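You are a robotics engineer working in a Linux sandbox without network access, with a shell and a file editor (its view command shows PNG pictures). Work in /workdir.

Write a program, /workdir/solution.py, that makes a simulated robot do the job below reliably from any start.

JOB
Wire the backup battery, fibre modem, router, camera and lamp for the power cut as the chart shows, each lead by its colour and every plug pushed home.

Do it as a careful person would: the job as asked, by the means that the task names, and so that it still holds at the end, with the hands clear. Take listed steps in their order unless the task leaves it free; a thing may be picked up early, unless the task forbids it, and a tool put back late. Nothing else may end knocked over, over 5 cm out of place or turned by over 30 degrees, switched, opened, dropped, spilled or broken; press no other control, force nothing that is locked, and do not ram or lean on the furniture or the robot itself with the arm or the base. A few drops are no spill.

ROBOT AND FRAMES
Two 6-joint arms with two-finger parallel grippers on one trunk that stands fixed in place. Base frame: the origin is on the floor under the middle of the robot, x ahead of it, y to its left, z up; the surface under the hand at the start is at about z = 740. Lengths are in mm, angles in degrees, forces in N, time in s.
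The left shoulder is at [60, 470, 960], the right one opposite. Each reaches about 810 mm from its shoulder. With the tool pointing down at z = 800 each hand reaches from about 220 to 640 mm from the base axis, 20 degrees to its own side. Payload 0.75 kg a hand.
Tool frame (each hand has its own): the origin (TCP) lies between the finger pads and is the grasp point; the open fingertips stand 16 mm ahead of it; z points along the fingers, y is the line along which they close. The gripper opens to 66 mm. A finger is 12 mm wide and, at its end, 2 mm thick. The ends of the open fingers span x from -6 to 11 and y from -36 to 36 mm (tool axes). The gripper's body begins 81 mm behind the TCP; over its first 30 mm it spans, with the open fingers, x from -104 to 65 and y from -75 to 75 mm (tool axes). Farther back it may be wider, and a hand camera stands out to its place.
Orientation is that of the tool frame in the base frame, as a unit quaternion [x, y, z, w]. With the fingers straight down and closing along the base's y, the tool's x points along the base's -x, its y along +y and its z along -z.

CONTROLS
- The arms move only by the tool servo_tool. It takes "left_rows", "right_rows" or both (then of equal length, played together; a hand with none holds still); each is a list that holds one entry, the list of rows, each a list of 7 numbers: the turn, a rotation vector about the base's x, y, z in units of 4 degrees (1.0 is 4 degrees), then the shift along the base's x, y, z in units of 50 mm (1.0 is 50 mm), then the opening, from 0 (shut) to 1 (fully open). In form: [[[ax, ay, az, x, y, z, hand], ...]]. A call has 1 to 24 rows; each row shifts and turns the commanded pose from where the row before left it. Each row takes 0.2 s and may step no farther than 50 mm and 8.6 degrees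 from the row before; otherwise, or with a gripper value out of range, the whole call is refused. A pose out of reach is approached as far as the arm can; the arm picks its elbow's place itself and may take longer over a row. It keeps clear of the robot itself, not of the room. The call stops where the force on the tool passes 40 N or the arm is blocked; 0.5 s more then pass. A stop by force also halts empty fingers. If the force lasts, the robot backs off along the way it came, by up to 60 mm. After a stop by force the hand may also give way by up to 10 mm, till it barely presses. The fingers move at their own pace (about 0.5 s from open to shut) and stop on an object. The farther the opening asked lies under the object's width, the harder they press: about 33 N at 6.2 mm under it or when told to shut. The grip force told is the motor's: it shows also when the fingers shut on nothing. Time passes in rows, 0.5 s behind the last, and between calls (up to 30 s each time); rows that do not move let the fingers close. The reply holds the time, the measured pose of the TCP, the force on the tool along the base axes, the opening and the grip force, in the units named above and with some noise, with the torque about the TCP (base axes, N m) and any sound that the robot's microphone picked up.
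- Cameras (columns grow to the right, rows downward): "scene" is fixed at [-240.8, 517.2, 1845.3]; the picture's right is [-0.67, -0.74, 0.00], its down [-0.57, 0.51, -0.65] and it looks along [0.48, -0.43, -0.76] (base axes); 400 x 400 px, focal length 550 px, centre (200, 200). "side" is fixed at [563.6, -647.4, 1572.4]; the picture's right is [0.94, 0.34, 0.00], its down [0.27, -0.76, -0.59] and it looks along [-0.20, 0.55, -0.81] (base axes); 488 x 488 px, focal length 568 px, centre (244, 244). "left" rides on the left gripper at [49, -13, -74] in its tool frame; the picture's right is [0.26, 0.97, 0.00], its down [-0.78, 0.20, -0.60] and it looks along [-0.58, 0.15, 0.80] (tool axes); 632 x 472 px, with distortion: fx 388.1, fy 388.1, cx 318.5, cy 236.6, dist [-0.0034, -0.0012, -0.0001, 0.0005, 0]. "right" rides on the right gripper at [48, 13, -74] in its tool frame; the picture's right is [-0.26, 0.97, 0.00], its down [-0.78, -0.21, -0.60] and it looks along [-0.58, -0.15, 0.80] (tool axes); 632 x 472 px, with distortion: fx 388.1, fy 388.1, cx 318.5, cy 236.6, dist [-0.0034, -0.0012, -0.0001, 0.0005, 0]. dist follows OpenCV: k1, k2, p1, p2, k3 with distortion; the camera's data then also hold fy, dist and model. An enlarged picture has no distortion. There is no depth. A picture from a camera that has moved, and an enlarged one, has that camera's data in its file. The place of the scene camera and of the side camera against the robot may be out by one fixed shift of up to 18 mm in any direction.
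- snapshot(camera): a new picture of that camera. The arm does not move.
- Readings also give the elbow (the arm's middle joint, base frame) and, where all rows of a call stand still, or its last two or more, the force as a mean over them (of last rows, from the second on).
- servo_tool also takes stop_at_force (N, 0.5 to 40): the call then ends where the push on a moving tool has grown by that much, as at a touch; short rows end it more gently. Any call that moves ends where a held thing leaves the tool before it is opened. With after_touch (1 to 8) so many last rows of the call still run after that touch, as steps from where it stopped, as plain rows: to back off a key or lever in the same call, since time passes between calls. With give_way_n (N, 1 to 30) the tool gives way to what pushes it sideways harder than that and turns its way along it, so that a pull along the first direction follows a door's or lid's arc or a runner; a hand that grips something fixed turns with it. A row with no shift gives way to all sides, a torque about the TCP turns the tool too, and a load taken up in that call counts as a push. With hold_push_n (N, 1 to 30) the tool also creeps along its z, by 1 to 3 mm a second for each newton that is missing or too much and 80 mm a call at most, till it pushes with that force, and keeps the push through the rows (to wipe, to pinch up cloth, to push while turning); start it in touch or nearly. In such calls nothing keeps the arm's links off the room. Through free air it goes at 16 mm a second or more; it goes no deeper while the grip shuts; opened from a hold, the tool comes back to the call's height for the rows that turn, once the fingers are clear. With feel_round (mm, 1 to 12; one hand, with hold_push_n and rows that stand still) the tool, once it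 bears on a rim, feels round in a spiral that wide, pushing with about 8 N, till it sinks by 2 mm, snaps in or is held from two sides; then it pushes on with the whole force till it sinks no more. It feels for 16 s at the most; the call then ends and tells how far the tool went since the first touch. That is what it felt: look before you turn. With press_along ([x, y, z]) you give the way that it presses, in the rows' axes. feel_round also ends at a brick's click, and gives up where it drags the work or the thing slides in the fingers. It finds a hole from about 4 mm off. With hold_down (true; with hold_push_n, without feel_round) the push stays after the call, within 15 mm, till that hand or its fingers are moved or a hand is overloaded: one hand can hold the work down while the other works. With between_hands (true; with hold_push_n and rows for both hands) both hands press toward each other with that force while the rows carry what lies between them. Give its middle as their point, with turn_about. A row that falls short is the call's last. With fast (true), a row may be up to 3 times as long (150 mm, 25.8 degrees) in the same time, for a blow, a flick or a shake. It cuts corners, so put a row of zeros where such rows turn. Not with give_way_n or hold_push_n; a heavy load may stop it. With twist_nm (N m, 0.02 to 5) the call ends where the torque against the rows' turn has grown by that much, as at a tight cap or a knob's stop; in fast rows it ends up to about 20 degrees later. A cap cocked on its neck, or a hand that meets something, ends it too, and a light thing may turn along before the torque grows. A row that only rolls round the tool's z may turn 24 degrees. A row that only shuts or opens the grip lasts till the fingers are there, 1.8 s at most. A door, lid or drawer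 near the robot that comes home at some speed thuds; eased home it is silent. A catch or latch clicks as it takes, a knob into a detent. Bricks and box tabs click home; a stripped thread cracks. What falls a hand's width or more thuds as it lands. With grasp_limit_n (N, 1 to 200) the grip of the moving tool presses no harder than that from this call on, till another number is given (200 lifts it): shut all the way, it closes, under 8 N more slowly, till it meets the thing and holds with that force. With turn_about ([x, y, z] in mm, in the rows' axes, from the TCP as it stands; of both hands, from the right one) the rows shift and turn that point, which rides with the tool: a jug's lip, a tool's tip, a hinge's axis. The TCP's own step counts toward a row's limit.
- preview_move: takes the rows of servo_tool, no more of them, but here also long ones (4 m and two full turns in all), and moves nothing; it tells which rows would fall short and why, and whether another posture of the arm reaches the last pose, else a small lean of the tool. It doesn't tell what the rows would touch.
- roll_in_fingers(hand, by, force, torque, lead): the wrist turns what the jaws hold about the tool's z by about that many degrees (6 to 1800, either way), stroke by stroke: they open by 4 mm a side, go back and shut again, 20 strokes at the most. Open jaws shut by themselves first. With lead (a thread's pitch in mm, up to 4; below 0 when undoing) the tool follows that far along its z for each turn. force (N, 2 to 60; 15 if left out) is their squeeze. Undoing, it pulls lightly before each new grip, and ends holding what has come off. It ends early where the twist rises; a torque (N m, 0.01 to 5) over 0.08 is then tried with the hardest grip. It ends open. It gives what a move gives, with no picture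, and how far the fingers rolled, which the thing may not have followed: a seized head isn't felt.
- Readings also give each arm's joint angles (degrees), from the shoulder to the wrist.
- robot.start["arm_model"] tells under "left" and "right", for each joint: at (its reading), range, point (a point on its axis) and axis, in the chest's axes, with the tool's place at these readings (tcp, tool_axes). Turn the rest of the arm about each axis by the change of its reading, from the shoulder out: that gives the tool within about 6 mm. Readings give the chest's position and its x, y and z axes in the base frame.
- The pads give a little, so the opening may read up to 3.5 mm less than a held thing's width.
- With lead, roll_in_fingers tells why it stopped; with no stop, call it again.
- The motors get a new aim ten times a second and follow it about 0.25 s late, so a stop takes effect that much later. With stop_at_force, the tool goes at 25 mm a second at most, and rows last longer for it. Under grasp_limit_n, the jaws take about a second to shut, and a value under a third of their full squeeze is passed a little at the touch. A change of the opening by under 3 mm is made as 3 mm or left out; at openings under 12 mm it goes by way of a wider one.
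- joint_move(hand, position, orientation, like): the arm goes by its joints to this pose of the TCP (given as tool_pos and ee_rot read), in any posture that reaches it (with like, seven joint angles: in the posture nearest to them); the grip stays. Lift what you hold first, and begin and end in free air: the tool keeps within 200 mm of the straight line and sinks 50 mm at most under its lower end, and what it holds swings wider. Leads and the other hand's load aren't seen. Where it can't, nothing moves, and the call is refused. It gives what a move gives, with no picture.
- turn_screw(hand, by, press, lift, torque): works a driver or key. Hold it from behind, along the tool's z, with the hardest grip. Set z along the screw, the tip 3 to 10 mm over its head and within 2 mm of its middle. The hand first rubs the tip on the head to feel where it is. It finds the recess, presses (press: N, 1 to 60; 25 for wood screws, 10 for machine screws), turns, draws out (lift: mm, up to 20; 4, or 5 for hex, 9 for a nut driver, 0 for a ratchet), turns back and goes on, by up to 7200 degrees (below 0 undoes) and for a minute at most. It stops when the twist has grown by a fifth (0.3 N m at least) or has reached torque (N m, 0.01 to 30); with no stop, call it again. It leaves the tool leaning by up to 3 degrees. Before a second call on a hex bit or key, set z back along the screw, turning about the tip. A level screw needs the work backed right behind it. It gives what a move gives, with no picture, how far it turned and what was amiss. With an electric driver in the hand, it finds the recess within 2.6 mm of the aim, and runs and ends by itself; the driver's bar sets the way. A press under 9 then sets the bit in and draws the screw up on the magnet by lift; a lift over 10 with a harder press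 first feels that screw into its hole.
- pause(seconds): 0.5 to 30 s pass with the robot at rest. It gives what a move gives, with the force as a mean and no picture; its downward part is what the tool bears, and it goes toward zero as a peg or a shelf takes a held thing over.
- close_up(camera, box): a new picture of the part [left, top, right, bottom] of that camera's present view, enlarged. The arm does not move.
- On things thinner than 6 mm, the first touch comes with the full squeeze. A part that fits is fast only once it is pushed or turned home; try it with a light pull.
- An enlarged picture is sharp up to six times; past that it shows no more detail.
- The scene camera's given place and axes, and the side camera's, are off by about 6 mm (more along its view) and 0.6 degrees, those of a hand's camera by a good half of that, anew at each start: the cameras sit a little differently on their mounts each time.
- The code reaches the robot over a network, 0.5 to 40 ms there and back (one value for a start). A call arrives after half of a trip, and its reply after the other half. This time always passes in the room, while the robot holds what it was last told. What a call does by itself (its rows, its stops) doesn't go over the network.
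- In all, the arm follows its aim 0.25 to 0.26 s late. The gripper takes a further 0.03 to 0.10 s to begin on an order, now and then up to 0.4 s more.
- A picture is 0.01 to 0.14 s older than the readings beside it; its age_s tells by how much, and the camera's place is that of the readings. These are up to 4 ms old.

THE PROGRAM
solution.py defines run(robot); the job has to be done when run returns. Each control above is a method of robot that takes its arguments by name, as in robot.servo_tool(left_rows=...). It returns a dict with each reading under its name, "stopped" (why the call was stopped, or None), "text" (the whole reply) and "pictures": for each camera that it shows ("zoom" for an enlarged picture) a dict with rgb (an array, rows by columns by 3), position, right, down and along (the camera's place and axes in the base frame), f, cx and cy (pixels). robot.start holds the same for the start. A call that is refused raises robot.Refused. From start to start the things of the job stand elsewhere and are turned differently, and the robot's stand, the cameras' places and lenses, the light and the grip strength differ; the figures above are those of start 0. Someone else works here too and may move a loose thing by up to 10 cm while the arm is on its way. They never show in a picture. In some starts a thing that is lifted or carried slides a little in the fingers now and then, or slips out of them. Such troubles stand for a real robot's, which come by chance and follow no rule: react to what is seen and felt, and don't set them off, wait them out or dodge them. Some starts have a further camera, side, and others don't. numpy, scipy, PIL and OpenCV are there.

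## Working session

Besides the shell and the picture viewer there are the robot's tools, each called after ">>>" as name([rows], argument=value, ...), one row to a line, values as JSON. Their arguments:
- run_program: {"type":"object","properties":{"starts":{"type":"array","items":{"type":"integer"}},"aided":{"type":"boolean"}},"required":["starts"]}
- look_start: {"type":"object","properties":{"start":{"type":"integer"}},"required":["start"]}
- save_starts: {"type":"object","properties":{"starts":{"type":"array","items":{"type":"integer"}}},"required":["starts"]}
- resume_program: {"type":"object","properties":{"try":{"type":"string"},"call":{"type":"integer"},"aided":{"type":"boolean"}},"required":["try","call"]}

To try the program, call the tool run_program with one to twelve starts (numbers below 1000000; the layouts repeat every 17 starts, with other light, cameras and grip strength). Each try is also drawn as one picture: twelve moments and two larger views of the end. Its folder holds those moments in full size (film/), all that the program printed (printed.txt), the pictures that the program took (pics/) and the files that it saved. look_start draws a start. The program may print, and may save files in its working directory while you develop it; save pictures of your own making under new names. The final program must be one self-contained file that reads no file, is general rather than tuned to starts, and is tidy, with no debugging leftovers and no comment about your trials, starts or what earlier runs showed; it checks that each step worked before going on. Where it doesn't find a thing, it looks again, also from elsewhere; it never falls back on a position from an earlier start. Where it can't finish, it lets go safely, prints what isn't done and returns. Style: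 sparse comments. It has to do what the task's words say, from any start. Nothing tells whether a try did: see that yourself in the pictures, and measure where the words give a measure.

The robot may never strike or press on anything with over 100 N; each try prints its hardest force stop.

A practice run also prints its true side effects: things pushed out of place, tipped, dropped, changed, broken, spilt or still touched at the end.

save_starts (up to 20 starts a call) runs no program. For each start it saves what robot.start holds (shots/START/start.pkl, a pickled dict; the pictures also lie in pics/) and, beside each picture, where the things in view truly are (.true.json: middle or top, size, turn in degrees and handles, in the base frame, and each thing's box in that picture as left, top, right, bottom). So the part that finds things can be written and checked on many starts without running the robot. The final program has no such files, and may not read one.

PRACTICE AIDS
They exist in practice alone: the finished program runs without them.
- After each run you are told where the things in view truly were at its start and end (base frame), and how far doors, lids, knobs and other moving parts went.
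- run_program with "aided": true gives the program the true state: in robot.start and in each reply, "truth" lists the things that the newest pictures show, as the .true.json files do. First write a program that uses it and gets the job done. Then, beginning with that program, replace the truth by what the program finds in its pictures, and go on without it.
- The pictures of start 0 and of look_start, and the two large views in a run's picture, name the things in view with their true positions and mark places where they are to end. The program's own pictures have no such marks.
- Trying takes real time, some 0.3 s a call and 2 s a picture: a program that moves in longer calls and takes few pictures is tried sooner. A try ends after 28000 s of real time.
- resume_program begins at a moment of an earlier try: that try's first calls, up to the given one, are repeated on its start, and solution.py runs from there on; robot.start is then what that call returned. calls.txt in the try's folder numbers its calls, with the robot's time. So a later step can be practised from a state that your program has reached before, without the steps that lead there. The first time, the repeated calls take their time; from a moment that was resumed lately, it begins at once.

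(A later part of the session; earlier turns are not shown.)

```bash
cd /workdir && for s in 56:375 58:248 62:222 63:438 58:604 60:188 61:240 57:193; do echo $s $(awk "/^PLAN ${s#*:} /{f=1} f&&/^CHECKPOINT/{print \$2; n++; if(n==2) exit}" runs/033_start${s%:*}/dbg.txt); done; awk '/^CHECKPOINT 391/,/^CHECKPOINT 4[0-9][0-9]/' runs/033_start56/dbg.txt | cut -c1-130 | head -24; awk '/^CHECKPOINT 238/,/pull|push -/' runs/033_start62/dbg.txt | cut -c1-130 | head -24; cat runs/032_start52/dbg.txt | cut -c1-150 | grep -v fit | head -8
```

```text
56:375 391 427
58:248 264 298
62:222 238 278
63:438 454 527
58:604 620 650
60:188 204 234
61:240 256 279
57:193 209 239
CHECKPOINT 391
   settled 0.6401363033457566 [-2.2   0.63  0.09] [0.45 0.03 0.01]
   push 1.5 [ 3.53 -0.18  1.24] [-0.02  0.08  0.4 ] [-11.3   3.2   2.8] 13.0
   push 3 [ 3.95 -0.38  1.09] [-0.07  0.29  0.3 ] [-10.5   3.2   3.8] 13.0
   push 5 [ 4.43 -0.48  1.05] [-0.04  0.24  0.07] [-12.4   1.6   3.1] 13.0
   push 7 [ 5.55 -0.69  0.88] [-0.01  0.33  0.06] [-18.6   3.7   3.4] 13.0
   push 9 [ 5.62 -0.88  0.74] [-0.07  0.37  0.09] [-16.9   2.5   4. ] 13.0
   push 12 [ 6.71 -0.69  0.45] [-0.04  0.2  -0.06] [-19.6   1.8   2.9] 13.0
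   push 14 [ 7.51 -0.8   0.39] [ 0.1   0.13 -0.21] [-23.    2.8   3.1] 13.0
   push 16 [ 7.61 -0.95  0.2 ] [ 0.08  0.22 -0.25] [-26.9   1.9   3.3] 13.0
   push 18 [ 7.7  -1.09  0.21] [ 0.11  0.21 -0.35] [-25.2   1.2   3.2] 13.0
   push 20 [ 8.35 -0.89 -0.08] [ 0.26  0.05 -0.55] [-28.2   0.6   3.4] 13.0
   push 22 [ 8.54 -1.04 -0.2 ] [ 0.22  0.05 -0.47] [-32.9   1.3   2.9] 13.0
   push 24 [ 9.15 -1.26 -0.25] [ 0.2   0.15 -0.23] [-35.7   1.1   4.8] 13.0
  NOTE 415 734.5 stopped in row 2 (left hand): the force on the tool passed its limit at 40 N (the readings are from after the sto
the left arm was held up: stopped in row 2 (left hand): the force on the tool passed its limit at 40 N (the readings are from afte
   push 0 [ 9.73 -0.03  0.52] [ 0.46  0.07 -0.6 ] [-6.6  2.5  6.3] 13.0
   push -4 [9.62 0.29 0.61] [ 0.25  0.07 -0.11] [3.4 0.9 3.1] 13.0
   push -7 [9.52 0.53 0.7 ] [ 0.22 -0.02  0.12] [8.4 0.8 2.7] 13.0
   push -10 [9.41 0.52 0.76] [ 0.1  -0.13  0.1 ] [10.7  0.7  4.6] 13.0
   push -13 [9.4  0.62 0.88] [-0.01 -0.16  0.21] [9.4 3.4 3.5] 13.0
   push -16 [9.2  0.82 0.98] [-0.11 -0.03  0.4 ] [12.3  3.4  3.1] 13.0
   push -19 [9.11 1.07 1.  ] [-0.14 -0.01  0.48] [18.1  3.2  2.3] 13.0
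   push -22 [8.96 1.21 1.06] [-0.13  0.01  0.52] [19.   4.   3.8] 13.0
CHECKPOINT 238
   settled 0.993976159041853 [-1.43  0.63 -0.77] [ 0.46 -0.03  0.15]
   settled 0.13698613570682594 [-1.88  0.11 -0.08] [ 0.28 -0.15  0.03]
   push 1.5 [ 2.07 -0.74 -0.39] [0.05 0.11 0.04] [-4.8  0.3  3.9] 12.9
   push 3 [ 2.35 -0.75 -0.45] [ 0.14  0.17 -0.23] [-9.1  5.9  4.4] 12.9
   push 5 [ 2.47 -0.86 -0.56] [ 0.04  0.26 -0.15] [-11.3   4.8   5.3] 12.9
   push 7 [ 2.54 -0.83 -0.6 ] [ 0.02  0.33 -0.15] [-13.8   4.4   4.4] 12.9
   push 9 [ 2.56 -0.95 -0.61] [ 0.02  0.33 -0.15] [-15.    2.8   5.3] 12.9
   push 12 [ 2.76 -0.8  -0.51] [ 0.07  0.32 -0.24] [-18.4   2.4   4.3] 12.9
   push 14 [ 2.77 -0.81 -0.63] [ 0.08  0.33 -0.24] [-20.3   2.4   5.1] 12.9
   push 16 [ 7.38 -0.57 -0.45] [-0.16 -0.19 -0.43] [-21.8   3.3   1.2] 12.9
   push 18 [ 7.61 -0.73 -0.58] [ 0.02 -0.09 -0.65] [-29.9   9.4   2.6] 12.9
   push 20 [ 7.81 -0.84 -0.59] [ 0.01 -0.06 -0.66] [-30.7  10.2   1.9] 12.9
   push 22 [ 7.83 -1.15 -0.55] [ 0.05  0.03 -0.77] [-31.3  10.1   2.9] 12.9
   push 24 [ 7.93 -1.36 -0.54] [ 0.12  0.01 -0.94] [-30.5   8.7   2.4] 12.9
  NOTE 270 453.8 stopped in row 3 (left hand): the force on the tool passed its limit at 40 N (the readings are from after the sto
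the left arm was held up: stopped in row 3 (left hand): the force on the tool passed its limit at 40 N (the readings are from afte
   push 0 [ 7.73 -0.59  0.32] [ 0.1   0.07 -0.46] [-6.8  8.9  2.8] 12.9
   push -4 [ 7.66 -0.35  0.46] [-0.16  0.01  0.13] [ 7.9 -3.   2.1] 12.9
   settled 0.44476095344872996 [-1.37  0.37  0.25] [-0.08  0.05  0.15]
   PEEK 0.82 in hand [-0.12  0.08  0.5 ] [ 0.27 -1.23  0.26] at mouth [-8.87  0.11  1.04] [ 0.19 -1.07  0.29]
   push 1.5 [1.93 0.15 0.52] [-0.04  0.07 -0.11] [-5.1 -1.   4.6] 15.9
   push 3 [2.17 0.28 0.56] [-0.19  0.01  0.25] [-8.5 -2.4  3.7] 15.9
   push 5 [2.37 0.3  0.52] [-0.24  0.12  0.48] [-10.2  -3.2   3. ] 15.9
   push 7 [3.27 0.31 0.8 ] [-0.03 -0.01  0.06] [-14.2  -4.6   4. ] 15.9
   push 9 [4.05 0.46 0.7 ] [ 0.   -0.25  0.15] [-11.1   1.6   3.7] 15.9
   PEEK 0.92 in hand [-0.16  0.04  0.48] [ 0.08 -1.08 -0.  ] at mouth [-6.11  0.47  1.13] [ 0.08 -1.33  0.15]
```

```bash
cd /workdir; ls; wc -l src/*.py; cat build.py; cat exp/jam.py; cat exp/v1.py; cat exp/cont.py; cat exp/at.py; cat exp/full.py
```

```text
an1.py
an2.py
an3.py
an4.py
an5.py
ba.py
ba2.py
board1.pkl
board1.py
board2.py
build.py
cal1.py
cal_s0.pkl
dbg.py
ed.py
exp
fv.py
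gauge.pkl
gf.py
gp.py
gv.py
ins.pkl
kin.py
lg.py
lib.py
m.py
mkcal.py
montage.py
montage2.py
mp.py
off.py
ov.py
pics
pl.py
pv.py
runs
shots
sight.pkl
sm.py
solution.py
src
src_old1
src_old2
src_old3
src_old4
src_old5
src_old6
src_old7
start0
t1.py
t10.py
t11.py
t12.py
t13.py
t14.py
t15.py
t16.py
t17.py
t2.py
t20.py
t21.py
t22.py
t23.py
t24.py
t25.py
t26.py
t27.py
t28.py
t3.py
t30.py
t31.py
t32.py
t33.py
t34.py
t35.py
t36.py
t37.py
t38.py
t39.py
t4.py
t40.py
t41.py
t42.py
t43.py
t44.py
t45.py
t46.py
t47.py
t48.py
t49.py
t5.py
t50.py
t51.py
t6.py
t7.py
t8.py
t9.py
tr.py
v
  131 src/a_base.py
  291 src/b_arm.py
  147 src/c_board.py
   58 src/d_space.py
  243 src/e_table.py
  385 src/f_plan.py
  506 src/g_job.py
 1761 total
#!/usr/bin/env python3
# build.py final | dev [extra files]
import sys,glob,re
mode=sys.argv[1]
text=''.join(open(f).read() for f in sorted(glob.glob('/workdir/src/*.py')))
if mode=='final':
    text=''.join(l for l in text.splitlines(True) if not l.rstrip().endswith('#D'))
else:
    text+='\n\n'+open('/workdir/dbg.py').read()
    for f in sys.argv[2:]: text+='\n\n'+open(f).read()
open('/workdir/lib.py' if mode=='lib' else '/workdir/solution.py','w').write(text)
def run(robot):
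    import traceback
    def clock_of(run, call):
        return float([l for l in open(f'/workdir/runs/{run}/calls.txt') if l.split()[0] == str(call)][0].split()[1])
    RUN, CALL = min(CASES, key=lambda c: abs(clock_of(*c) - robot.start['clock']))
    robot = Recorder(robot); sys.stdout = open('dbg.txt', 'w', buffering=1); t = time.time()
    try:
        job, more = restore(robot, RUN, CALL)
        trial(job, more['plan'], more['mouth'], more['in_hand'])
    except Exception: print(traceback.format_exc()[-500:])
    finally: print('time', time.time() - t, robot.calls); robot.save(); sys.stdout.flush()


def peek(job, plan, mouth, in_hand):
    arm = plan.arm
    held = plan.plug._replace(pose=arm.tool() @ in_hand)
    view = arm.zoom(np.vstack([held.pose(corners((-36, 10, -12, 12, -9, 9))), mouth(corners((0, 0, -14, 14, -10, 22)))]))
    held = fit_held(view, held)
    print('   PEEK', round(held.score, 2), 'in hand', in_hand.local(view.tool.local(held.pose.p)), np.degrees(turn_between(np.eye(3), in_hand.R.T @ view.tool.R.T @ held.pose.R)),
          'at mouth', mouth.local(held.pose.p), np.degrees(turn_between(np.eye(3), mouth.R.T @ held.pose.R)))
CASES = [('031_start52', 1419), ('031_start50', 964)]
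def trial(job, plan, mouth, in_hand):
    arm = plan.arm
    lead = job.approach(plan, mouth, in_hand); arm.heard_snap = False
    peek(job, plan, mouth, in_hand)
    for force in (1.5, 3, 5, 7, 9, 12, 14, 16, 18, 20):
        job.press(plan, mouth, in_hand, lead, force)
        if force in (9, 20): peek(job, plan, mouth, in_hand)
    for shift in ((0, 1.5), (0, 3), (-1.5, 1.5), (-3, 1.5), (1.5, 1.5), (0, -1.5)):
        if arm.heard_snap: break
        print('shift', shift)
        job.press(plan, mouth.shifted(mouth.R @ [0, *shift]), in_hand, lead, 20)
    peek(job, plan, mouth, in_hand)
    job.press(plan, mouth, in_hand, lead, 0)
    peek(job, plan, mouth, in_hand)
def run(robot):
    import traceback
    global CALL_CAP
    def clock_of(run, call):
        return float([l for l in open(f'/workdir/runs/{run}/calls.txt') if l.split()[0] == str(call)][0].split()[1])
    RUN, CALL, more = min(CASES, key=lambda c: abs(clock_of(c[0], c[1]) - robot.start['clock']))
    robot = Recorder(robot); sys.stdout = open('dbg.txt', 'w', buffering=1); t = time.time()
    CALL_CAP = CALL + more
    print('resumed', RUN, CALL)
    try:
        job, _ = restore(robot, RUN, CALL)
        for a in job.arms: a.__dict__.setdefault('heard_pop', False)
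        job.wire(); job.finish()
    except Exception: print(traceback.format_exc()[-300:])
    finally: print('time', time.time() - t, robot.calls); robot.save(); sys.stdout.flush()
CASES = [('029_start39', 1348, 420), ('029_start39', 1043, 420), ('025_start47', 161, 260)]
plain_run = run


def run(robot):
    import traceback
    robot = Recorder(robot); t = time.time()
    sys.stdout = open('dbg.txt', 'w', buffering=1)
    try:
        plain_run(robot)
    except Exception:
        print(traceback.format_exc())
    finally:
        print('time', time.time() - t, robot.calls); robot.save(); sys.stdout.flush()


plain_calibrate = Job.calibrate


def calibrate_and_chart(job, arm):
    plain_calibrate(job, arm)
    if arm.side == 'left':
        job.travel(arm, Pose([300, 130, 930], hand_axes(-10, 25)))
        cv2.imwrite('chart.png', arm.zoom(job.board.pose([[150, -150, 130], [150, 150, 330], [150, 150, 130], [150, -150, 330]])).rgb[..., ::-1])


Job.calibrate = calibrate_and_chart
```

```bash
cd /workdir; cat src/g_job.py
```

```text
SEARCH_PLACES = [(270, 150, 15), (270, 80, 15), (270, 220, 15), (330, 120, 15), (250, 20, 12), (230, 150, 5), (270, -40, 12)]
SURVEY_SHIFTS = [(0, 0), (45, 65), (-60, -45), (20, -30), (-30, 30)]
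AIM_SHIFTS = [(0, .15), (0, .8), (0, -.5), (.6, .3), (-.6, .3), (0, 1.3)]
PUSH_FORCES = [1.5, 3, 5, 7, 9, *range(12, 35, 2)]
# how far ahead of its far plug and how high a lead is held while it is laid down, as shares of its length, and the pitch
LAYING_ARC = [(.06, .97, 70), (.35, .86, 55), (.62, .66, 40), (.82, .4, 22)]
HOME_GAP = 2.2
LOOP_HEIGHT = 95
MOST_STEPS = 70


class Job:
    def __init__(self, robot):
        self.robot = robot
        self.arms = [Arm(robot, side) for side in ('left', 'right')]
        self.board, self.active = Board(self.arms), self.arms[1]
        self.planner, self.plan, self.unchecked = Planner(self.board), None, []
        self.engaged, self.touched, self.fruitless = False, False, 0

    def travel(self, arm, goal, margin=12., step=35.):
        """Moves through free air, by a detour up and away from the board if the straight way is not clear.
        An empty hand crosses the table above the loops of the plugged leads."""
        def room(tool):
            return clearance(self.board, tool, max(arm.opening, arm.width), arm.load)

        self.use(arm)
        start = arm.tool()
        margin, lowest = min(margin, room(start) - 2, room(goal) - 2), min(start.p[2], goal.p[2]) - 12
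        crossing = np.linalg.norm((goal.p - start.p)[:2]) > 70 and not len(arm.load)
        for back, up in ((0, 0), (40, 10), (0, 50), (80, 30), (50, 90), (-40, 50), (110, 70), (0, 140), (90, 160)):
            detour = []
            for pose in start, goal:
                rise = max(up, LOOP_HEIGHT - self.board.pose.local(pose(FINGERTIP))[2]) if crossing else up
                via = pose.shifted(self.board.pose.R @ [-back, 0, rise])
                detour += [via] if rise > 5 and arm.slack(via) > 0 else []
            path = arm.route(detour + [goal], step)
            if all(tool.p[2] > lowest and room(tool) > margin for tool in map(arm.tool, path)):
                return arm.follow(path)
        raise Trouble(f'no clear way for the {arm.side} arm')

    def park(self, arm):
        arm.opening, rest = FULL_OPENING, Pose([300, 350 * arm.sign, NOMINAL_TABLE + 240], hand_axes(0, 0))
        if self.board.pose is None:
            arm.move(rest)
        else:
            self.travel(arm, rest)

    def use(self, arm):
        if self.active is not arm:
            self.park(self.active)
            self.active = arm

    def find_board(self, arm):
        self.use(arm)
        for x, y, pitch in SEARCH_PLACES:
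            arm.move(Pose([x, y * arm.sign, NOMINAL_TABLE + 165], hand_axes(-10 * arm.sign, pitch)))
            view = arm.look()
            if self.board.find(view):
                return view
        raise Trouble(f'the {arm.side} camera does not find the devices')

    def calibration_poses(self, arm, count):
        """Safe poses that look at the sockets, with joint angles as different as can be."""
        random, poses = np.random.default_rng(0), []
        for y, distance, yaw, pitch, roll in random.uniform((-60, 140, -55, -10, -35), (300, 260, 55, 40, 35), (900, 5)):
            axes = self.board.pose.R @ hand_axes(yaw, pitch, roll)
            pose = arm.aim(self.board.pose([0, y * arm.sign, SOCKET_HEIGHT]), distance, axes, 6)
            sight = self.board.pose.R.T @ pose.R @ arm.mount.R[:, 2]
            if (sight[0] > .6 and sight[2] < -.25 and pose.p[1] * arm.sign > -60 and pose.p[0] > 230 and arm.slack(pose) > 8
                    and pose(hand_points(FULL_OPENING))[:, 2].min() > NOMINAL_TABLE + 50
                    and clearance(self.board, pose, FULL_OPENING) > 35):
                poses.append(pose)
        angles = np.array([arm.solve(pose) for pose in poses]) * [1.5, 2, 1.5, .7, 1.5, .7]
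        chosen = [np.linalg.norm(angles - angles.mean(0), axis=1).argmin()]
        while len(chosen) < count:
            chosen.append(np.linalg.norm(angles[:, None] - angles[chosen], axis=2).min(1).argmax())
        order = [chosen.pop(0)]
        while chosen:
            order.append(chosen.pop(np.linalg.norm(angles[chosen] - angles[order[-1]], axis=1).argmin()))
        return [poses[k] for k in order]

    def calibrate(self, arm):
        views = [self.find_board(arm)]
        for pose in self.calibration_poses(arm, 14):
            self.travel(arm, pose, 25)
            views.append(arm.look())
            self.board.observe(views[-1], 16)
            self.board.adjust()
        for view in views:
            view.update()
            self.board.observe(view, 4)
        self.board.adjust()
        print('rms', np.sqrt(np.mean(self.board.fit.fun[:-52] ** 2)) * .5, len(self.board.sightings), self.board.state)  #D

    def viewpoint(self, target, distance, arms, yaw=0., pitch=-20.):
        """The arm and pose nearest to a wish from which the camera looks down on a target."""
        options = [(abs(turned) / 10 + abs(raised) / 5 + abs(rolled) / 4 + farther * 30 + 2 * (arm is not self.active), arm,
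                    arm.aim(target, distance * (1 + farther), hand_axes(yaw + turned, pitch + raised, rolled)))
                   for turned in (0, -15, 15, -30, 30, -50, 50, -90, 90) for raised in (0, 10, 20, 32)
                   for rolled in (0, -15, 15) for farther in (0, .25) for arm in arms]
        best = np.inf, None, None
        for cost, arm, pose in sorted(options, key=lambda option: option[0]):
            if cost >= best[0]:
                break
            slack = arm.slack(pose)
            if (slack > 2 and cost + max(0, 12 - slack) < best[0] and clearance(self.board, pose, FULL_OPENING) > 12
                    and pose(hand_points(FULL_OPENING))[:, 2].min() > self.board.pose.p[2] + 55):
                best = cost + max(0, 12 - slack), arm, pose
        return best[1:] if best[1] else None

    def look_from(self, station, points=None):
        """Takes a picture from a viewpoint, enlarged to the points if there are any."""
        if station is None:
            raise Trouble('a place cannot be looked at')
        arm, pose = station
        self.use(arm)
        arm.opening = FULL_OPENING
        self.travel(arm, pose, step=42)
        arm.resync()
        return arm.look() if points is None else arm.zoom(points)

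    def survey(self, shift):
        """Maps the table in front of the board."""
        def order(station):
            arm, pose = station
            return (0, abs(pose.p[1])) if arm is self.active else (1, -abs(pose.p[1]))

        targets = [self.board.pose([shift[0] - 125, y + shift[1], 0]) for y in range(-410, 401, 135)]
        stations = sorted(filter(None, (self.viewpoint(target, 270, self.arms) for target in targets)), key=order)
        grid = self.board.pose(zone_grid(0))
        whole, nearest = np.full(grid.shape[:2], UNSEEN, np.int8), np.full(grid.shape[:2], np.inf)
        for station in stations:
            view = self.look_from(station)
            labels, distance = label_table(view, self.board), np.linalg.norm(grid - view.camera.p, axis=-1)
            better = (labels != UNSEEN) & (distance < nearest)
            whole[better], nearest[better] = labels[better], distance[better]
        self.planner.labels = whole
        show_map(self)  #D

    def inspect(self, plan):
        """Looks at a plug from close above, if need be from several sides. Returns the picture and the plug."""
        def merit(fit):
            return fit.score - .08 * (fit.kind != plan.plug.kind) - .08 * (abs(fit.roll) > ASKEW)

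        arm, expected = plan.arm, plan.plug
        best, plug = None, expected._replace(score=.33)
        free = [socket for socket in (plan.socket, mate_of(plan.socket)) if socket not in self.board.filled]
        kinds = dict.fromkeys(socket.kind for socket in free)
        for turned, arms in ((0, [arm]), (70, [arm]), (-70, [arm]), (0, self.arms)):
            station = self.viewpoint(expected.pose([-12, 0, 0]), 160, arms, expected.pose.yaw + plan.hold.flip + turned)
            if station and plug.score < .55:
                view = self.look_from(station, expected.pose(corners((-58, 32, -35, 35, 0, 0))))
                found = find_plugs(label_table(view, self.board, 2.5), plug.colour, self.board)
                guesses = [near for near in found if np.linalg.norm(near.pose.p - expected.pose.p) < 30][:1] + [expected]
                for kind, guess in itertools.product(kinds, guesses):
                    if plug.score < .8 or (abs(plug.roll) > ASKEW and kind != plug.kind):
                        fitted = fit_lying(view, resting(guess, kind=kind), LYING_SPREAD, (6, *FIT_REACHES))
                        if merit(fitted) > merit(plug) + .03:
                            best, plug = view, fitted
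        if best is None:
            raise Trouble(f'the {plug.colour} plug is no longer where it was')
        labels = label_table(best, self.board)
        self.planner.labels = np.where(labels == UNSEEN, self.planner.labels, labels)
        return best, plug

    def revise(self, plug):
        plan = self.planner.revised(self.plan, plug)
        if plan is None:
            raise Trouble(f'there is no room to take the {plug.colour} plug')
        self.plan = plan
        print('PLAN', self.robot.calls, self.plan.socket, round(self.plan.cost), self.plan.arm.side, tuple(self.plan.hold), self.plan.spot and self.board.pose.local(self.plan.spot.p), *([self.board.pose.local(self.plan.foot.p), 'LAY'] if self.plan.foot else []))  #D
        if abs(plug.roll) > ASKEW: print('   ROLL', round(plug.roll), plan.release and round(plan.release.roll))  #D

    def hover(self, plan, above):
        """Brings the open fingers over a plug and measures it from there as well."""
        arm, plug = plan.arm, plan.plug
        arm.opening = opening_for(plug.kind, plan.hold)
        self.travel(arm, backed_off(grasp_pose(plug, plan.hold), 30))
        close = arm.zoom(plug.pose(corners((-KINDS[plug.kind].body[0] - 14, 12, -13, 13, -10, 10))))
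        seen = fit_lying(close, plug, HOVER_SPREAD, FIT_REACHES)
        if seen.score < .25:
            raise Trouble(f'the {plug.colour} plug is not where it was')
        if abs(folded(seen.roll - plug.roll)) > ASKEW:
            plug = resting(plug, roll=seen.roll)
        views, doubt = ([above, close], 1) if above.arm is arm else ([close], [1, 1, .35, 1, 1, 1])
        plug = fit_rolled(views, plug, HOVER_SPREAD * doubt, FIT_REACHES)
        return plug if plug.score > .25 else seen

    def close_on(self, plan):
        """Goes down round a plug and shuts. Returns the plug's pose in the tool's frame."""
        arm, plug, tool = plan.arm, plan.plug, grasp_pose(plan.plug, plan.hold)
        self.engaged = self.touched = True
        arm.move(backed_off(tool, 21))
        arm.glide(FINGERTIP, tool(FINGERTIP), tool.R[:, 2], (15, 10, 6, 3.5, 1.5, 0))
        for _ in range(2):
            if tool.local(arm.tool()(FINGERTIP))[2] < FINGERTIP[2] - 1.5:
                arm.glide(FINGERTIP, tool(FINGERTIP), tool.R[:, 2], [0])
        print('   at grasp', tool.local(arm.tool()(FINGERTIP)) - FINGERTIP, np.degrees(turn_between(tool.R, arm.tool().R)))  #D
        arm.grip(0)
        width = held_width(plug.kind, plan.hold)
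        print('   grip', arm.width, width)  #D
        if not (width - 2.9 if on_body(plan.hold) else 1.2) < arm.width < width + 1.5:
            raise Trouble(f'the fingers did not shut on the sides of the {plug.colour} plug')
        lying = arm.tool().inverse() @ plug.pose
        forward, across = unit(lying.R[:, 0] * [1, 0, 1]), np.array([0, np.sign(lying.R[1, 1]), 0])
        in_hand = Pose(lying.p * [1, 0, 1], np.transpose([forward, across, np.cross(forward, across)]))
        arm.load = in_hand(corners((0, KINDS[plug.kind].tip[0], -6, 6, -4, 4)))
        return in_hand

    def pick(self, plan):
        arm, plug, hold = plan.arm, plan.plug, plan.hold
        in_hand = self.close_on(plan)
        print('   plug at', self.board.pose.local(plug.pose.p), 'in hand', in_hand.p)  #D
        if plan.spot is None and arm.width > held_width(plug.kind, hold):
            self.planner.strikes[plug.colour] = MOST_STRIKES
            raise Trouble(f'the {plug.colour} plug lies askew')
        drawn = arm.tool().shifted(UP * 2 - heading(plug.pose.yaw)[:, 0] * (hold.back + 20))
        if self.planner.covered(plug, hold) and arm.slack(drawn) > 0 and clearance(self.board, drawn, arm.width) > 2:
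            print('   DRAWN')  #D
            arm.move(drawn, step=10)
        raised = backed_off(arm.tool(), 30)
        arm.move(raised, raised.shifted(UP * 30), step=15)
        return in_hand

    def dangle(self, arm, in_hand, point, yaw, pitch, step):
        """Moves as near as can be to a wish for where a held plug's cable starts to hang and how the plug points."""
        changes = itertools.product((0, 30, -30), range(0, 330, 20),
                                    (0, -15, 15, -30, 30, -50, 50, -80, 80), (0, -15, 15, -30, 30, 45))
        for dx, dy, turned, raised in sorted(changes, key=lambda change: np.abs(change) @ (1 / np.array([8, 12, 3, 10]))):
            cable = self.board.pose @ Pose(np.add(point, [dx, dy * arm.sign, 0]), heading(yaw + turned, pitch + raised))
            tool = cable @ Pose([50, 0, 0], np.eye(3)) @ in_hand.inverse()
            if arm.slack(tool) > 7 and clearance(self.board, tool, arm.width) > 20:
                print('   dangle', np.round(point), round(yaw), pitch, (dx, dy, turned, raised))  #D
                return self.travel(arm, tool, step=step)
        raise Trouble(f'the {arm.side} arm cannot lift the lead clear')

    def lay_out(self, plan, in_hand):
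        """Draws a lead up and out from under all others, and lays it on top of them without a twist."""
        arm, length = plan.arm, LEAD_LENGTHS[plan.plug.colour] - 45
        start, foot, spot = (self.board.pose.inverse() @ pose for pose in (plan.plug.pose, plan.foot, plan.spot))
        below, inward = np.array([np.clip(start.p[0] - 30, -190, -140), start.p[1], 0]), -90 * arm.sign
        for height, share, pitch in ((170, .15, 20), (length - 90, .4, 45), (length + 50, .6, 60)):
            yaw = np.clip(start.yaw, -90, 90) * (1 - share) + inward * share
            self.dangle(arm, in_hand, below + UP * height, yaw, pitch, 20)
        self.dangle(arm, in_hand, foot.p + UP * (length + 45), inward, 70, 15)
        self.robot.pause(seconds=4)
        way = spot.p - foot.p
        for ahead, height, pitch in LAYING_ARC:
            point = foot.p + unit(way) * min(ahead * length, np.linalg.norm(way) + 20) + UP * height * length
            self.dangle(arm, in_hand, point, inward, pitch, 14)

    def carry(self, plan, in_hand):
        """Carries a plug toward its socket, over the other leads as far as its cable allows."""
        arm, mate = plan.arm, mate_of(plan.socket)
        start, gate = arm.tool(), gate_pose(arm, self.board.mouth(plan.socket), in_hand)
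        for share in (.1, .5, .9):
            tool = start.toward(gate, share)
            tail = tool(in_hand([-35, 0, 0])) - self.board.mouth(mate)([-35, 0, 0])
            room = np.sqrt(max((LEAD_LENGTHS[plan.plug.colour] - 105) ** 2 - tail[:2] @ tail[:2], 0))
            tool = tool.shifted(UP * max((min(room, 130) if mate in self.board.filled else 60) - tail[2], 0))
            if arm.slack(tool) > 3 and clearance(self.board, tool, arm.width, arm.load) > 15:
                self.travel(arm, tool, step=25)

    def let_go(self, arm):
        arm.grip(max(arm.opening, arm.width + 14))
        arm.load, self.engaged, tool = np.zeros((0, 3)), False, arm.tool()
        for away in (backed_off(tool, 38), backed_off(tool, 25), tool.shifted(UP * 30)):
            if arm.handy(away) and arm.slack(away) > 0:
                return arm.move(away, step=14)

    def lay_down(self, plan):
        arm, tool = plan.arm, grasp_pose(plan.plug._replace(pose=plan.spot, roll=0), plan.release)
        self.travel(arm, backed_off(tool, 30).shifted(UP * 30), step=25)
        arm.move(backed_off(tool, 21), step=15)
        arm.glide(FINGERTIP, tool(FINGERTIP), tool.R[:, 2], (13, 7, 3, .5))
        self.let_go(arm)

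    def free_hand(self):
        """After a failed step, lays down what is carried and takes the fingers clear."""
        arm = self.active
        depth, _, height = self.board.pose.local(arm.tool()(FINGERTIP))
        if self.plan and len(arm.load) and arm.width > 1.2 and depth < -35 and height > 12:
            plans = (self.planner.put_at([self.plan], spot) for _, spot in self.planner.spots(self.plan.plug, self.plan.socket))
            for plan in itertools.islice(filter(None, plans), 1):
                try:
                    self.lay_down(plan)
                except Trouble as trouble:
                    print(trouble)
        if self.engaged:
            self.let_go(arm)

    def line_up(self, plan, in_hand):
        """Brings a held plug before its socket and measures both. Returns the socket's pose and the plug's in the hand."""
        arm, mouth = plan.arm, self.board.mouth(plan.socket)
        self.travel(arm, gate_pose(arm, mouth, in_hand), step=25)
        held = plan.plug._replace(pose=arm.tool() @ in_hand, roll=0)
        view = arm.zoom(np.vstack([held.pose(corners((-36, 10, -12, 12, -9, 9))), mouth(corners((0, 0, -14, 14, -10, 12)))]))
        held = fit_held(view, held)
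        print('   held', round(held.score, 2), in_hand.local(view.tool.local(held.pose.p)), np.degrees(turn_between(np.eye(3), in_hand.R.T @ view.tool.R.T @ held.pose.R)))  #D
        in_hand = view.tool.inverse() @ held.pose
        if held.score < .2 or arm.width < 5 or clearance(self.board, mouth @ in_hand.inverse(), arm.width) < -1:
            raise Trouble(f'the {held.colour} plug has slipped')
        place = match_socket(view, plan.socket, mouth, 3)
        print('   socket', None if place is None else mouth.local(place), arm.width)  #D
        return mouth if place is None else Pose(place, mouth.R), in_hand

    def approach(self, plan, mouth, in_hand):
        """Steers a held plug's tip into the socket's mouth. Returns by how much the command leads the joints in free air."""
        arm, length, axis = plan.arm, KINDS[plan.socket.kind].tip[0], mouth.R[:, 0]
        tip, home = in_hand([length, 0, 0]), mouth @ in_hand.inverse()
        for _ in range(3):
            arm.move(home.shifted(-axis * (length + 45)), step=20)
            arm.move(home.shifted(-axis * (length + 22)), step=10)
            error = arm.glide(tip, mouth.p, axis, (15, 10, 7, 4.8, 3.2, 1.7))
            print('   settled', error, mouth.local(arm.tool()(tip)), np.degrees(turn_between(home.R, arm.tool().R)))  #D
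            if error < .9:
                break
        lead = arm.command - arm.q
        arm.glide(tip, mouth.p, axis, (0, -1.5, -3))
        return lead

    def press(self, plan, mouth, in_hand, lead, force, capped=True):
        """Presses a held plug along its socket's axis, or pulls if the force is negative. Returns how deep its tip is."""
        arm, axis = plan.arm, mouth.R[:, 0]
        tip = in_hand([KINDS[plan.socket.kind].tip[0], 0, 0])
        ahead = mouth.local(arm.tool()(in_hand.p))[0] + np.sign(force)
        command = arm.joints_for((mouth @ in_hand.inverse()).shifted(axis * ahead)) + lead + arm.bend(tip, axis, force, capped)
        arm.send([(arm.command + command) / 2, command, command] if capped else [command, arm.command])
        print('   push', force, mouth.local(arm.tool()(tip)), np.degrees(turn_between(mouth.R, (arm.tool() @ in_hand).R)), arm.force, arm.width)  #D
        return mouth.local(arm.tool()(tip))[0]

    def push_home(self, plan, mouth, in_hand, lead):
        """Pushes harder and harder till the plug is heard to snap in, then eases off. Tells whether it did."""
        arm, length = plan.arm, KINDS[plan.socket.kind].tip[0]
        arm.heard_snap = False
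        try:
            for force in PUSH_FORCES:
                depth = self.press(plan, mouth, in_hand, lead, force)
                on_rim = force >= 12 and depth < .17 * length
                if arm.heard_snap or on_rim or depth > length + 3 or np.linalg.norm(arm.force) > 35:
                    break
            for more in (12, 22):
                if not arm.heard_snap and .4 * length < depth < length + 3:
                    depth = self.press(plan, mouth, in_hand, lead, force + more, capped=False)
        except Trouble as trouble:
            print(trouble)
        self.press(plan, mouth, in_hand, lead, 0)
        return arm.heard_snap

    def pull_out(self, plan, mouth, in_hand):
        """Pulls harder and harder till the held plug is clear of its socket."""
        for force in range(4, 46, 3):
            if self.press(plan, mouth, in_hand, plan.arm.sag, -force) < -2:
                plan.arm.heard_pop = False
                return plan.arm.move((mouth @ in_hand.inverse()).shifted(mouth.R[:, 0] * -55), step=15)
        raise Trouble(f'the {plan.plug.colour} plug does not come out')

    def plug_in(self, plan, in_hand):
        """Lines a plug up and pushes it home; after each miss it is measured anew and aimed a little differently."""
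        for shift in AIM_SHIFTS:
            mouth, in_hand = self.line_up(plan, in_hand)
            mouth = mouth.shifted(mouth.R @ [0, *shift])
            checkpoint(self, plan=plan, mouth=mouth, in_hand=in_hand)  #D
            self.unchecked += [plan.socket] * (plan.socket not in self.unchecked)
            if self.push_home(plan, mouth, in_hand, self.approach(plan, mouth, in_hand)):
                self.board.filled.add(plan.socket)
                return self.let_go(plan.arm)
            self.pull_out(plan, mouth, in_hand)
        raise Trouble(f'the {plan.plug.colour} plug does not go in')

    def grip_in_socket(self, plan):
        self.use(plan.arm)
        self.board.filled.discard(plan.socket)
        self.unchecked.append(plan.socket)
        plan.arm.opening = opening_for(plan.plug.kind, plan.hold)
        self.travel(plan.arm, backed_off(grasp_pose(plan.plug, plan.hold), 35))
        return self.close_on(plan)

    def reseat(self, plug, socket):
        """Takes hold of a plug that is only part way in and pushes it on, or else plugs it in anew."""
        self.plan = plan = cheapest(self.planner.regrips(plug, socket))
        if plan is None:
            raise Trouble(f'there is no room to take the {plug.colour} plug')
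        mouth, in_hand = self.board.mouth(socket), self.grip_in_socket(plan)
        if self.push_home(plan, mouth, in_hand, plan.arm.sag):
            self.board.filled.add(socket)
            return self.let_go(plan.arm)
        self.pull_out(plan, mouth, in_hand)
        self.plug_in(plan, in_hand)

    def plug_at(self, socket):
        """The plug in a socket as seen from above, or None if there is none."""
        mouth, shares = self.board.mouth(socket), []
        guesses = [Plug(0, socket.colour, socket.kind, mouth.varied(np.r_[-out, -yaw / 9, 0, 0, 0, yaw]))
                   for out, yaw in ((0, 0), (6, 0), (0, 12), (0, -12))]
        top = strip(mouth.shifted(UP * KINDS[socket.kind].body[2] / 3), (-20, -11), (.5, 3))
        for yaw, pitch in ((0, -10), (30, 0), (-30, 0)):
            station = self.viewpoint(mouth([-12, 0, 0]), 150, self.arms, yaw, pitch)
            view = self.look_from(station, mouth(corners((-42, 12, -16, 16, -10, 10))))
            plug = guesses[0]
            for guess in guesses:
                if plug.score < .7:
                    plug = max(plug, fit_plug([view], guess, SEATED_SPREAD, (5, 3, 1.5, .8)), key=lambda fit: fit.score)
            if plug.score > .35:
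                return plug
            shares.append((colourfulness(view.sample(view.rgb, top), socket.colour, view.wood) > 0).mean())
            print('   share', shares[-1])  #D
        return guesses[0] if socket in self.board.filled and np.median(shares) > .7 else None

    def check(self, socket):
        """Looks whether a socket's plug is home, and pushes it on if it stands out."""
        plug = self.plug_at(socket)
        print('   gap', plug and -self.board.mouth(socket).local(plug.pose.p)[0], socket.device, socket.label, plug and round(plug.pose.yaw - self.board.pose.yaw))  #D
        if plug is None:
            self.board.filled.discard(socket)
        elif self.board.mouth(socket).local(plug.pose.p)[0] < -HOME_GAP:
            self.reseat(plug, socket)
        else:
            self.board.filled.add(socket)

    def take(self):
        """Takes hold of the planned plug, on the table or in its socket. Returns its pose in the tool's frame."""
        if self.plan.socket in self.board.filled:
            print('PLAN', self.robot.calls, self.plan.socket, round(self.plan.cost), self.plan.arm.side, tuple(self.plan.hold), 'UNPLUG', self.board.pose.local(self.plan.spot.p), self.board.pose.local(self.plan.foot.p))  #D
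            in_hand = self.grip_in_socket(self.plan)
            self.pull_out(self.plan, self.board.mouth(self.plan.socket), in_hand)
            return in_hand
        above, plug = self.inspect(self.plan)
        for _ in range(3):
            self.revise(plug)
            plug = self.hover(self.plan, above)
            if abs(folded(plug.roll - self.plan.plug.roll)) < ASKEW:
                return self.pick(self.plan._replace(plug=plug))
        raise Trouble(f'it is not clear how the {plug.colour} plug lies')

    def next_step(self):
        """Maps the table, then takes one plug to its socket, or it or its whole lead to a better place."""
        self.survey(SURVEY_SHIFTS[self.fruitless % len(SURVEY_SHIFTS)])
        checkpoint(self)  #D
        self.fruitless += 1
        self.plan = self.planner.next_plan()
        if self.plan is None:
            raise Trouble('no loose plug can be taken')
        in_hand, self.fruitless = self.take(), 0
        plan, colour = self.plan, self.plan.plug.colour
        if plan.foot:
            self.lay_out(plan, in_hand)
            self.lay_down(plan)
            self.planner.on_top, self.planner.strikes[colour] = colour, 0
        elif plan.spot:
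            self.lay_down(plan)
        else:
            self.carry(plan, in_hand)
            self.planner.on_top = colour
            self.plug_in(plan, in_hand)
            self.planner.strikes[colour] = 0

    def wire(self):
        """Works till every plug has been seen at home with nothing touched since, or till no more headway is made."""
        for _ in range(5 * MOST_STEPS):
            complete = len(self.board.filled) == len(SOCKETS)
            weary = self.fruitless > 15 or self.planner.steps.total() >= MOST_STEPS
            if self.touched and (complete or weary or self.fruitless > 3 or any(arm.heard_pop for arm in self.arms)):
                doubtful = self.board.filled | set(self.unchecked)
                self.unchecked = [socket for socket in SOCKETS[::self.active.sign] if socket in doubtful]
                self.touched = False
                for arm in self.arms:
                    arm.heard_pop = False
            if not self.unchecked and (complete or weary):
                return
            try:
                self.free_hand()
                self.plan = None
                if self.unchecked:
                    self.check(self.unchecked.pop(0))
                else:
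                    self.next_step()
            except (Trouble, self.robot.Refused) as trouble:
                print('TROUBLE', self.robot.calls, end=' ')  #D
                print(trouble)
                self.planner.setbacks += [self.plan] if self.plan else []

    def finish(self):
        for step in (self.free_hand, lambda: self.park(self.active)):
            try:
                step()
            except (Trouble, self.robot.Refused) as trouble:
                print(trouble)
        for socket in SOCKETS:
            if socket not in self.board.filled or socket in self.unchecked:
                print(f'not done: the {socket.colour} plug for {socket.device} {socket.label}')


def run(robot):
    job = Job(robot)
    try:
        for arm in job.arms:
            job.calibrate(arm)
    except (Trouble, robot.Refused) as trouble:
        print(f'nothing is wired: {trouble}')
        return
    pickle.dump(dict(state=job.board.state, errors=[a.errors for a in job.arms]), open('cal.pkl', 'wb'))  #D
    job.wire()
    job.finish()
```

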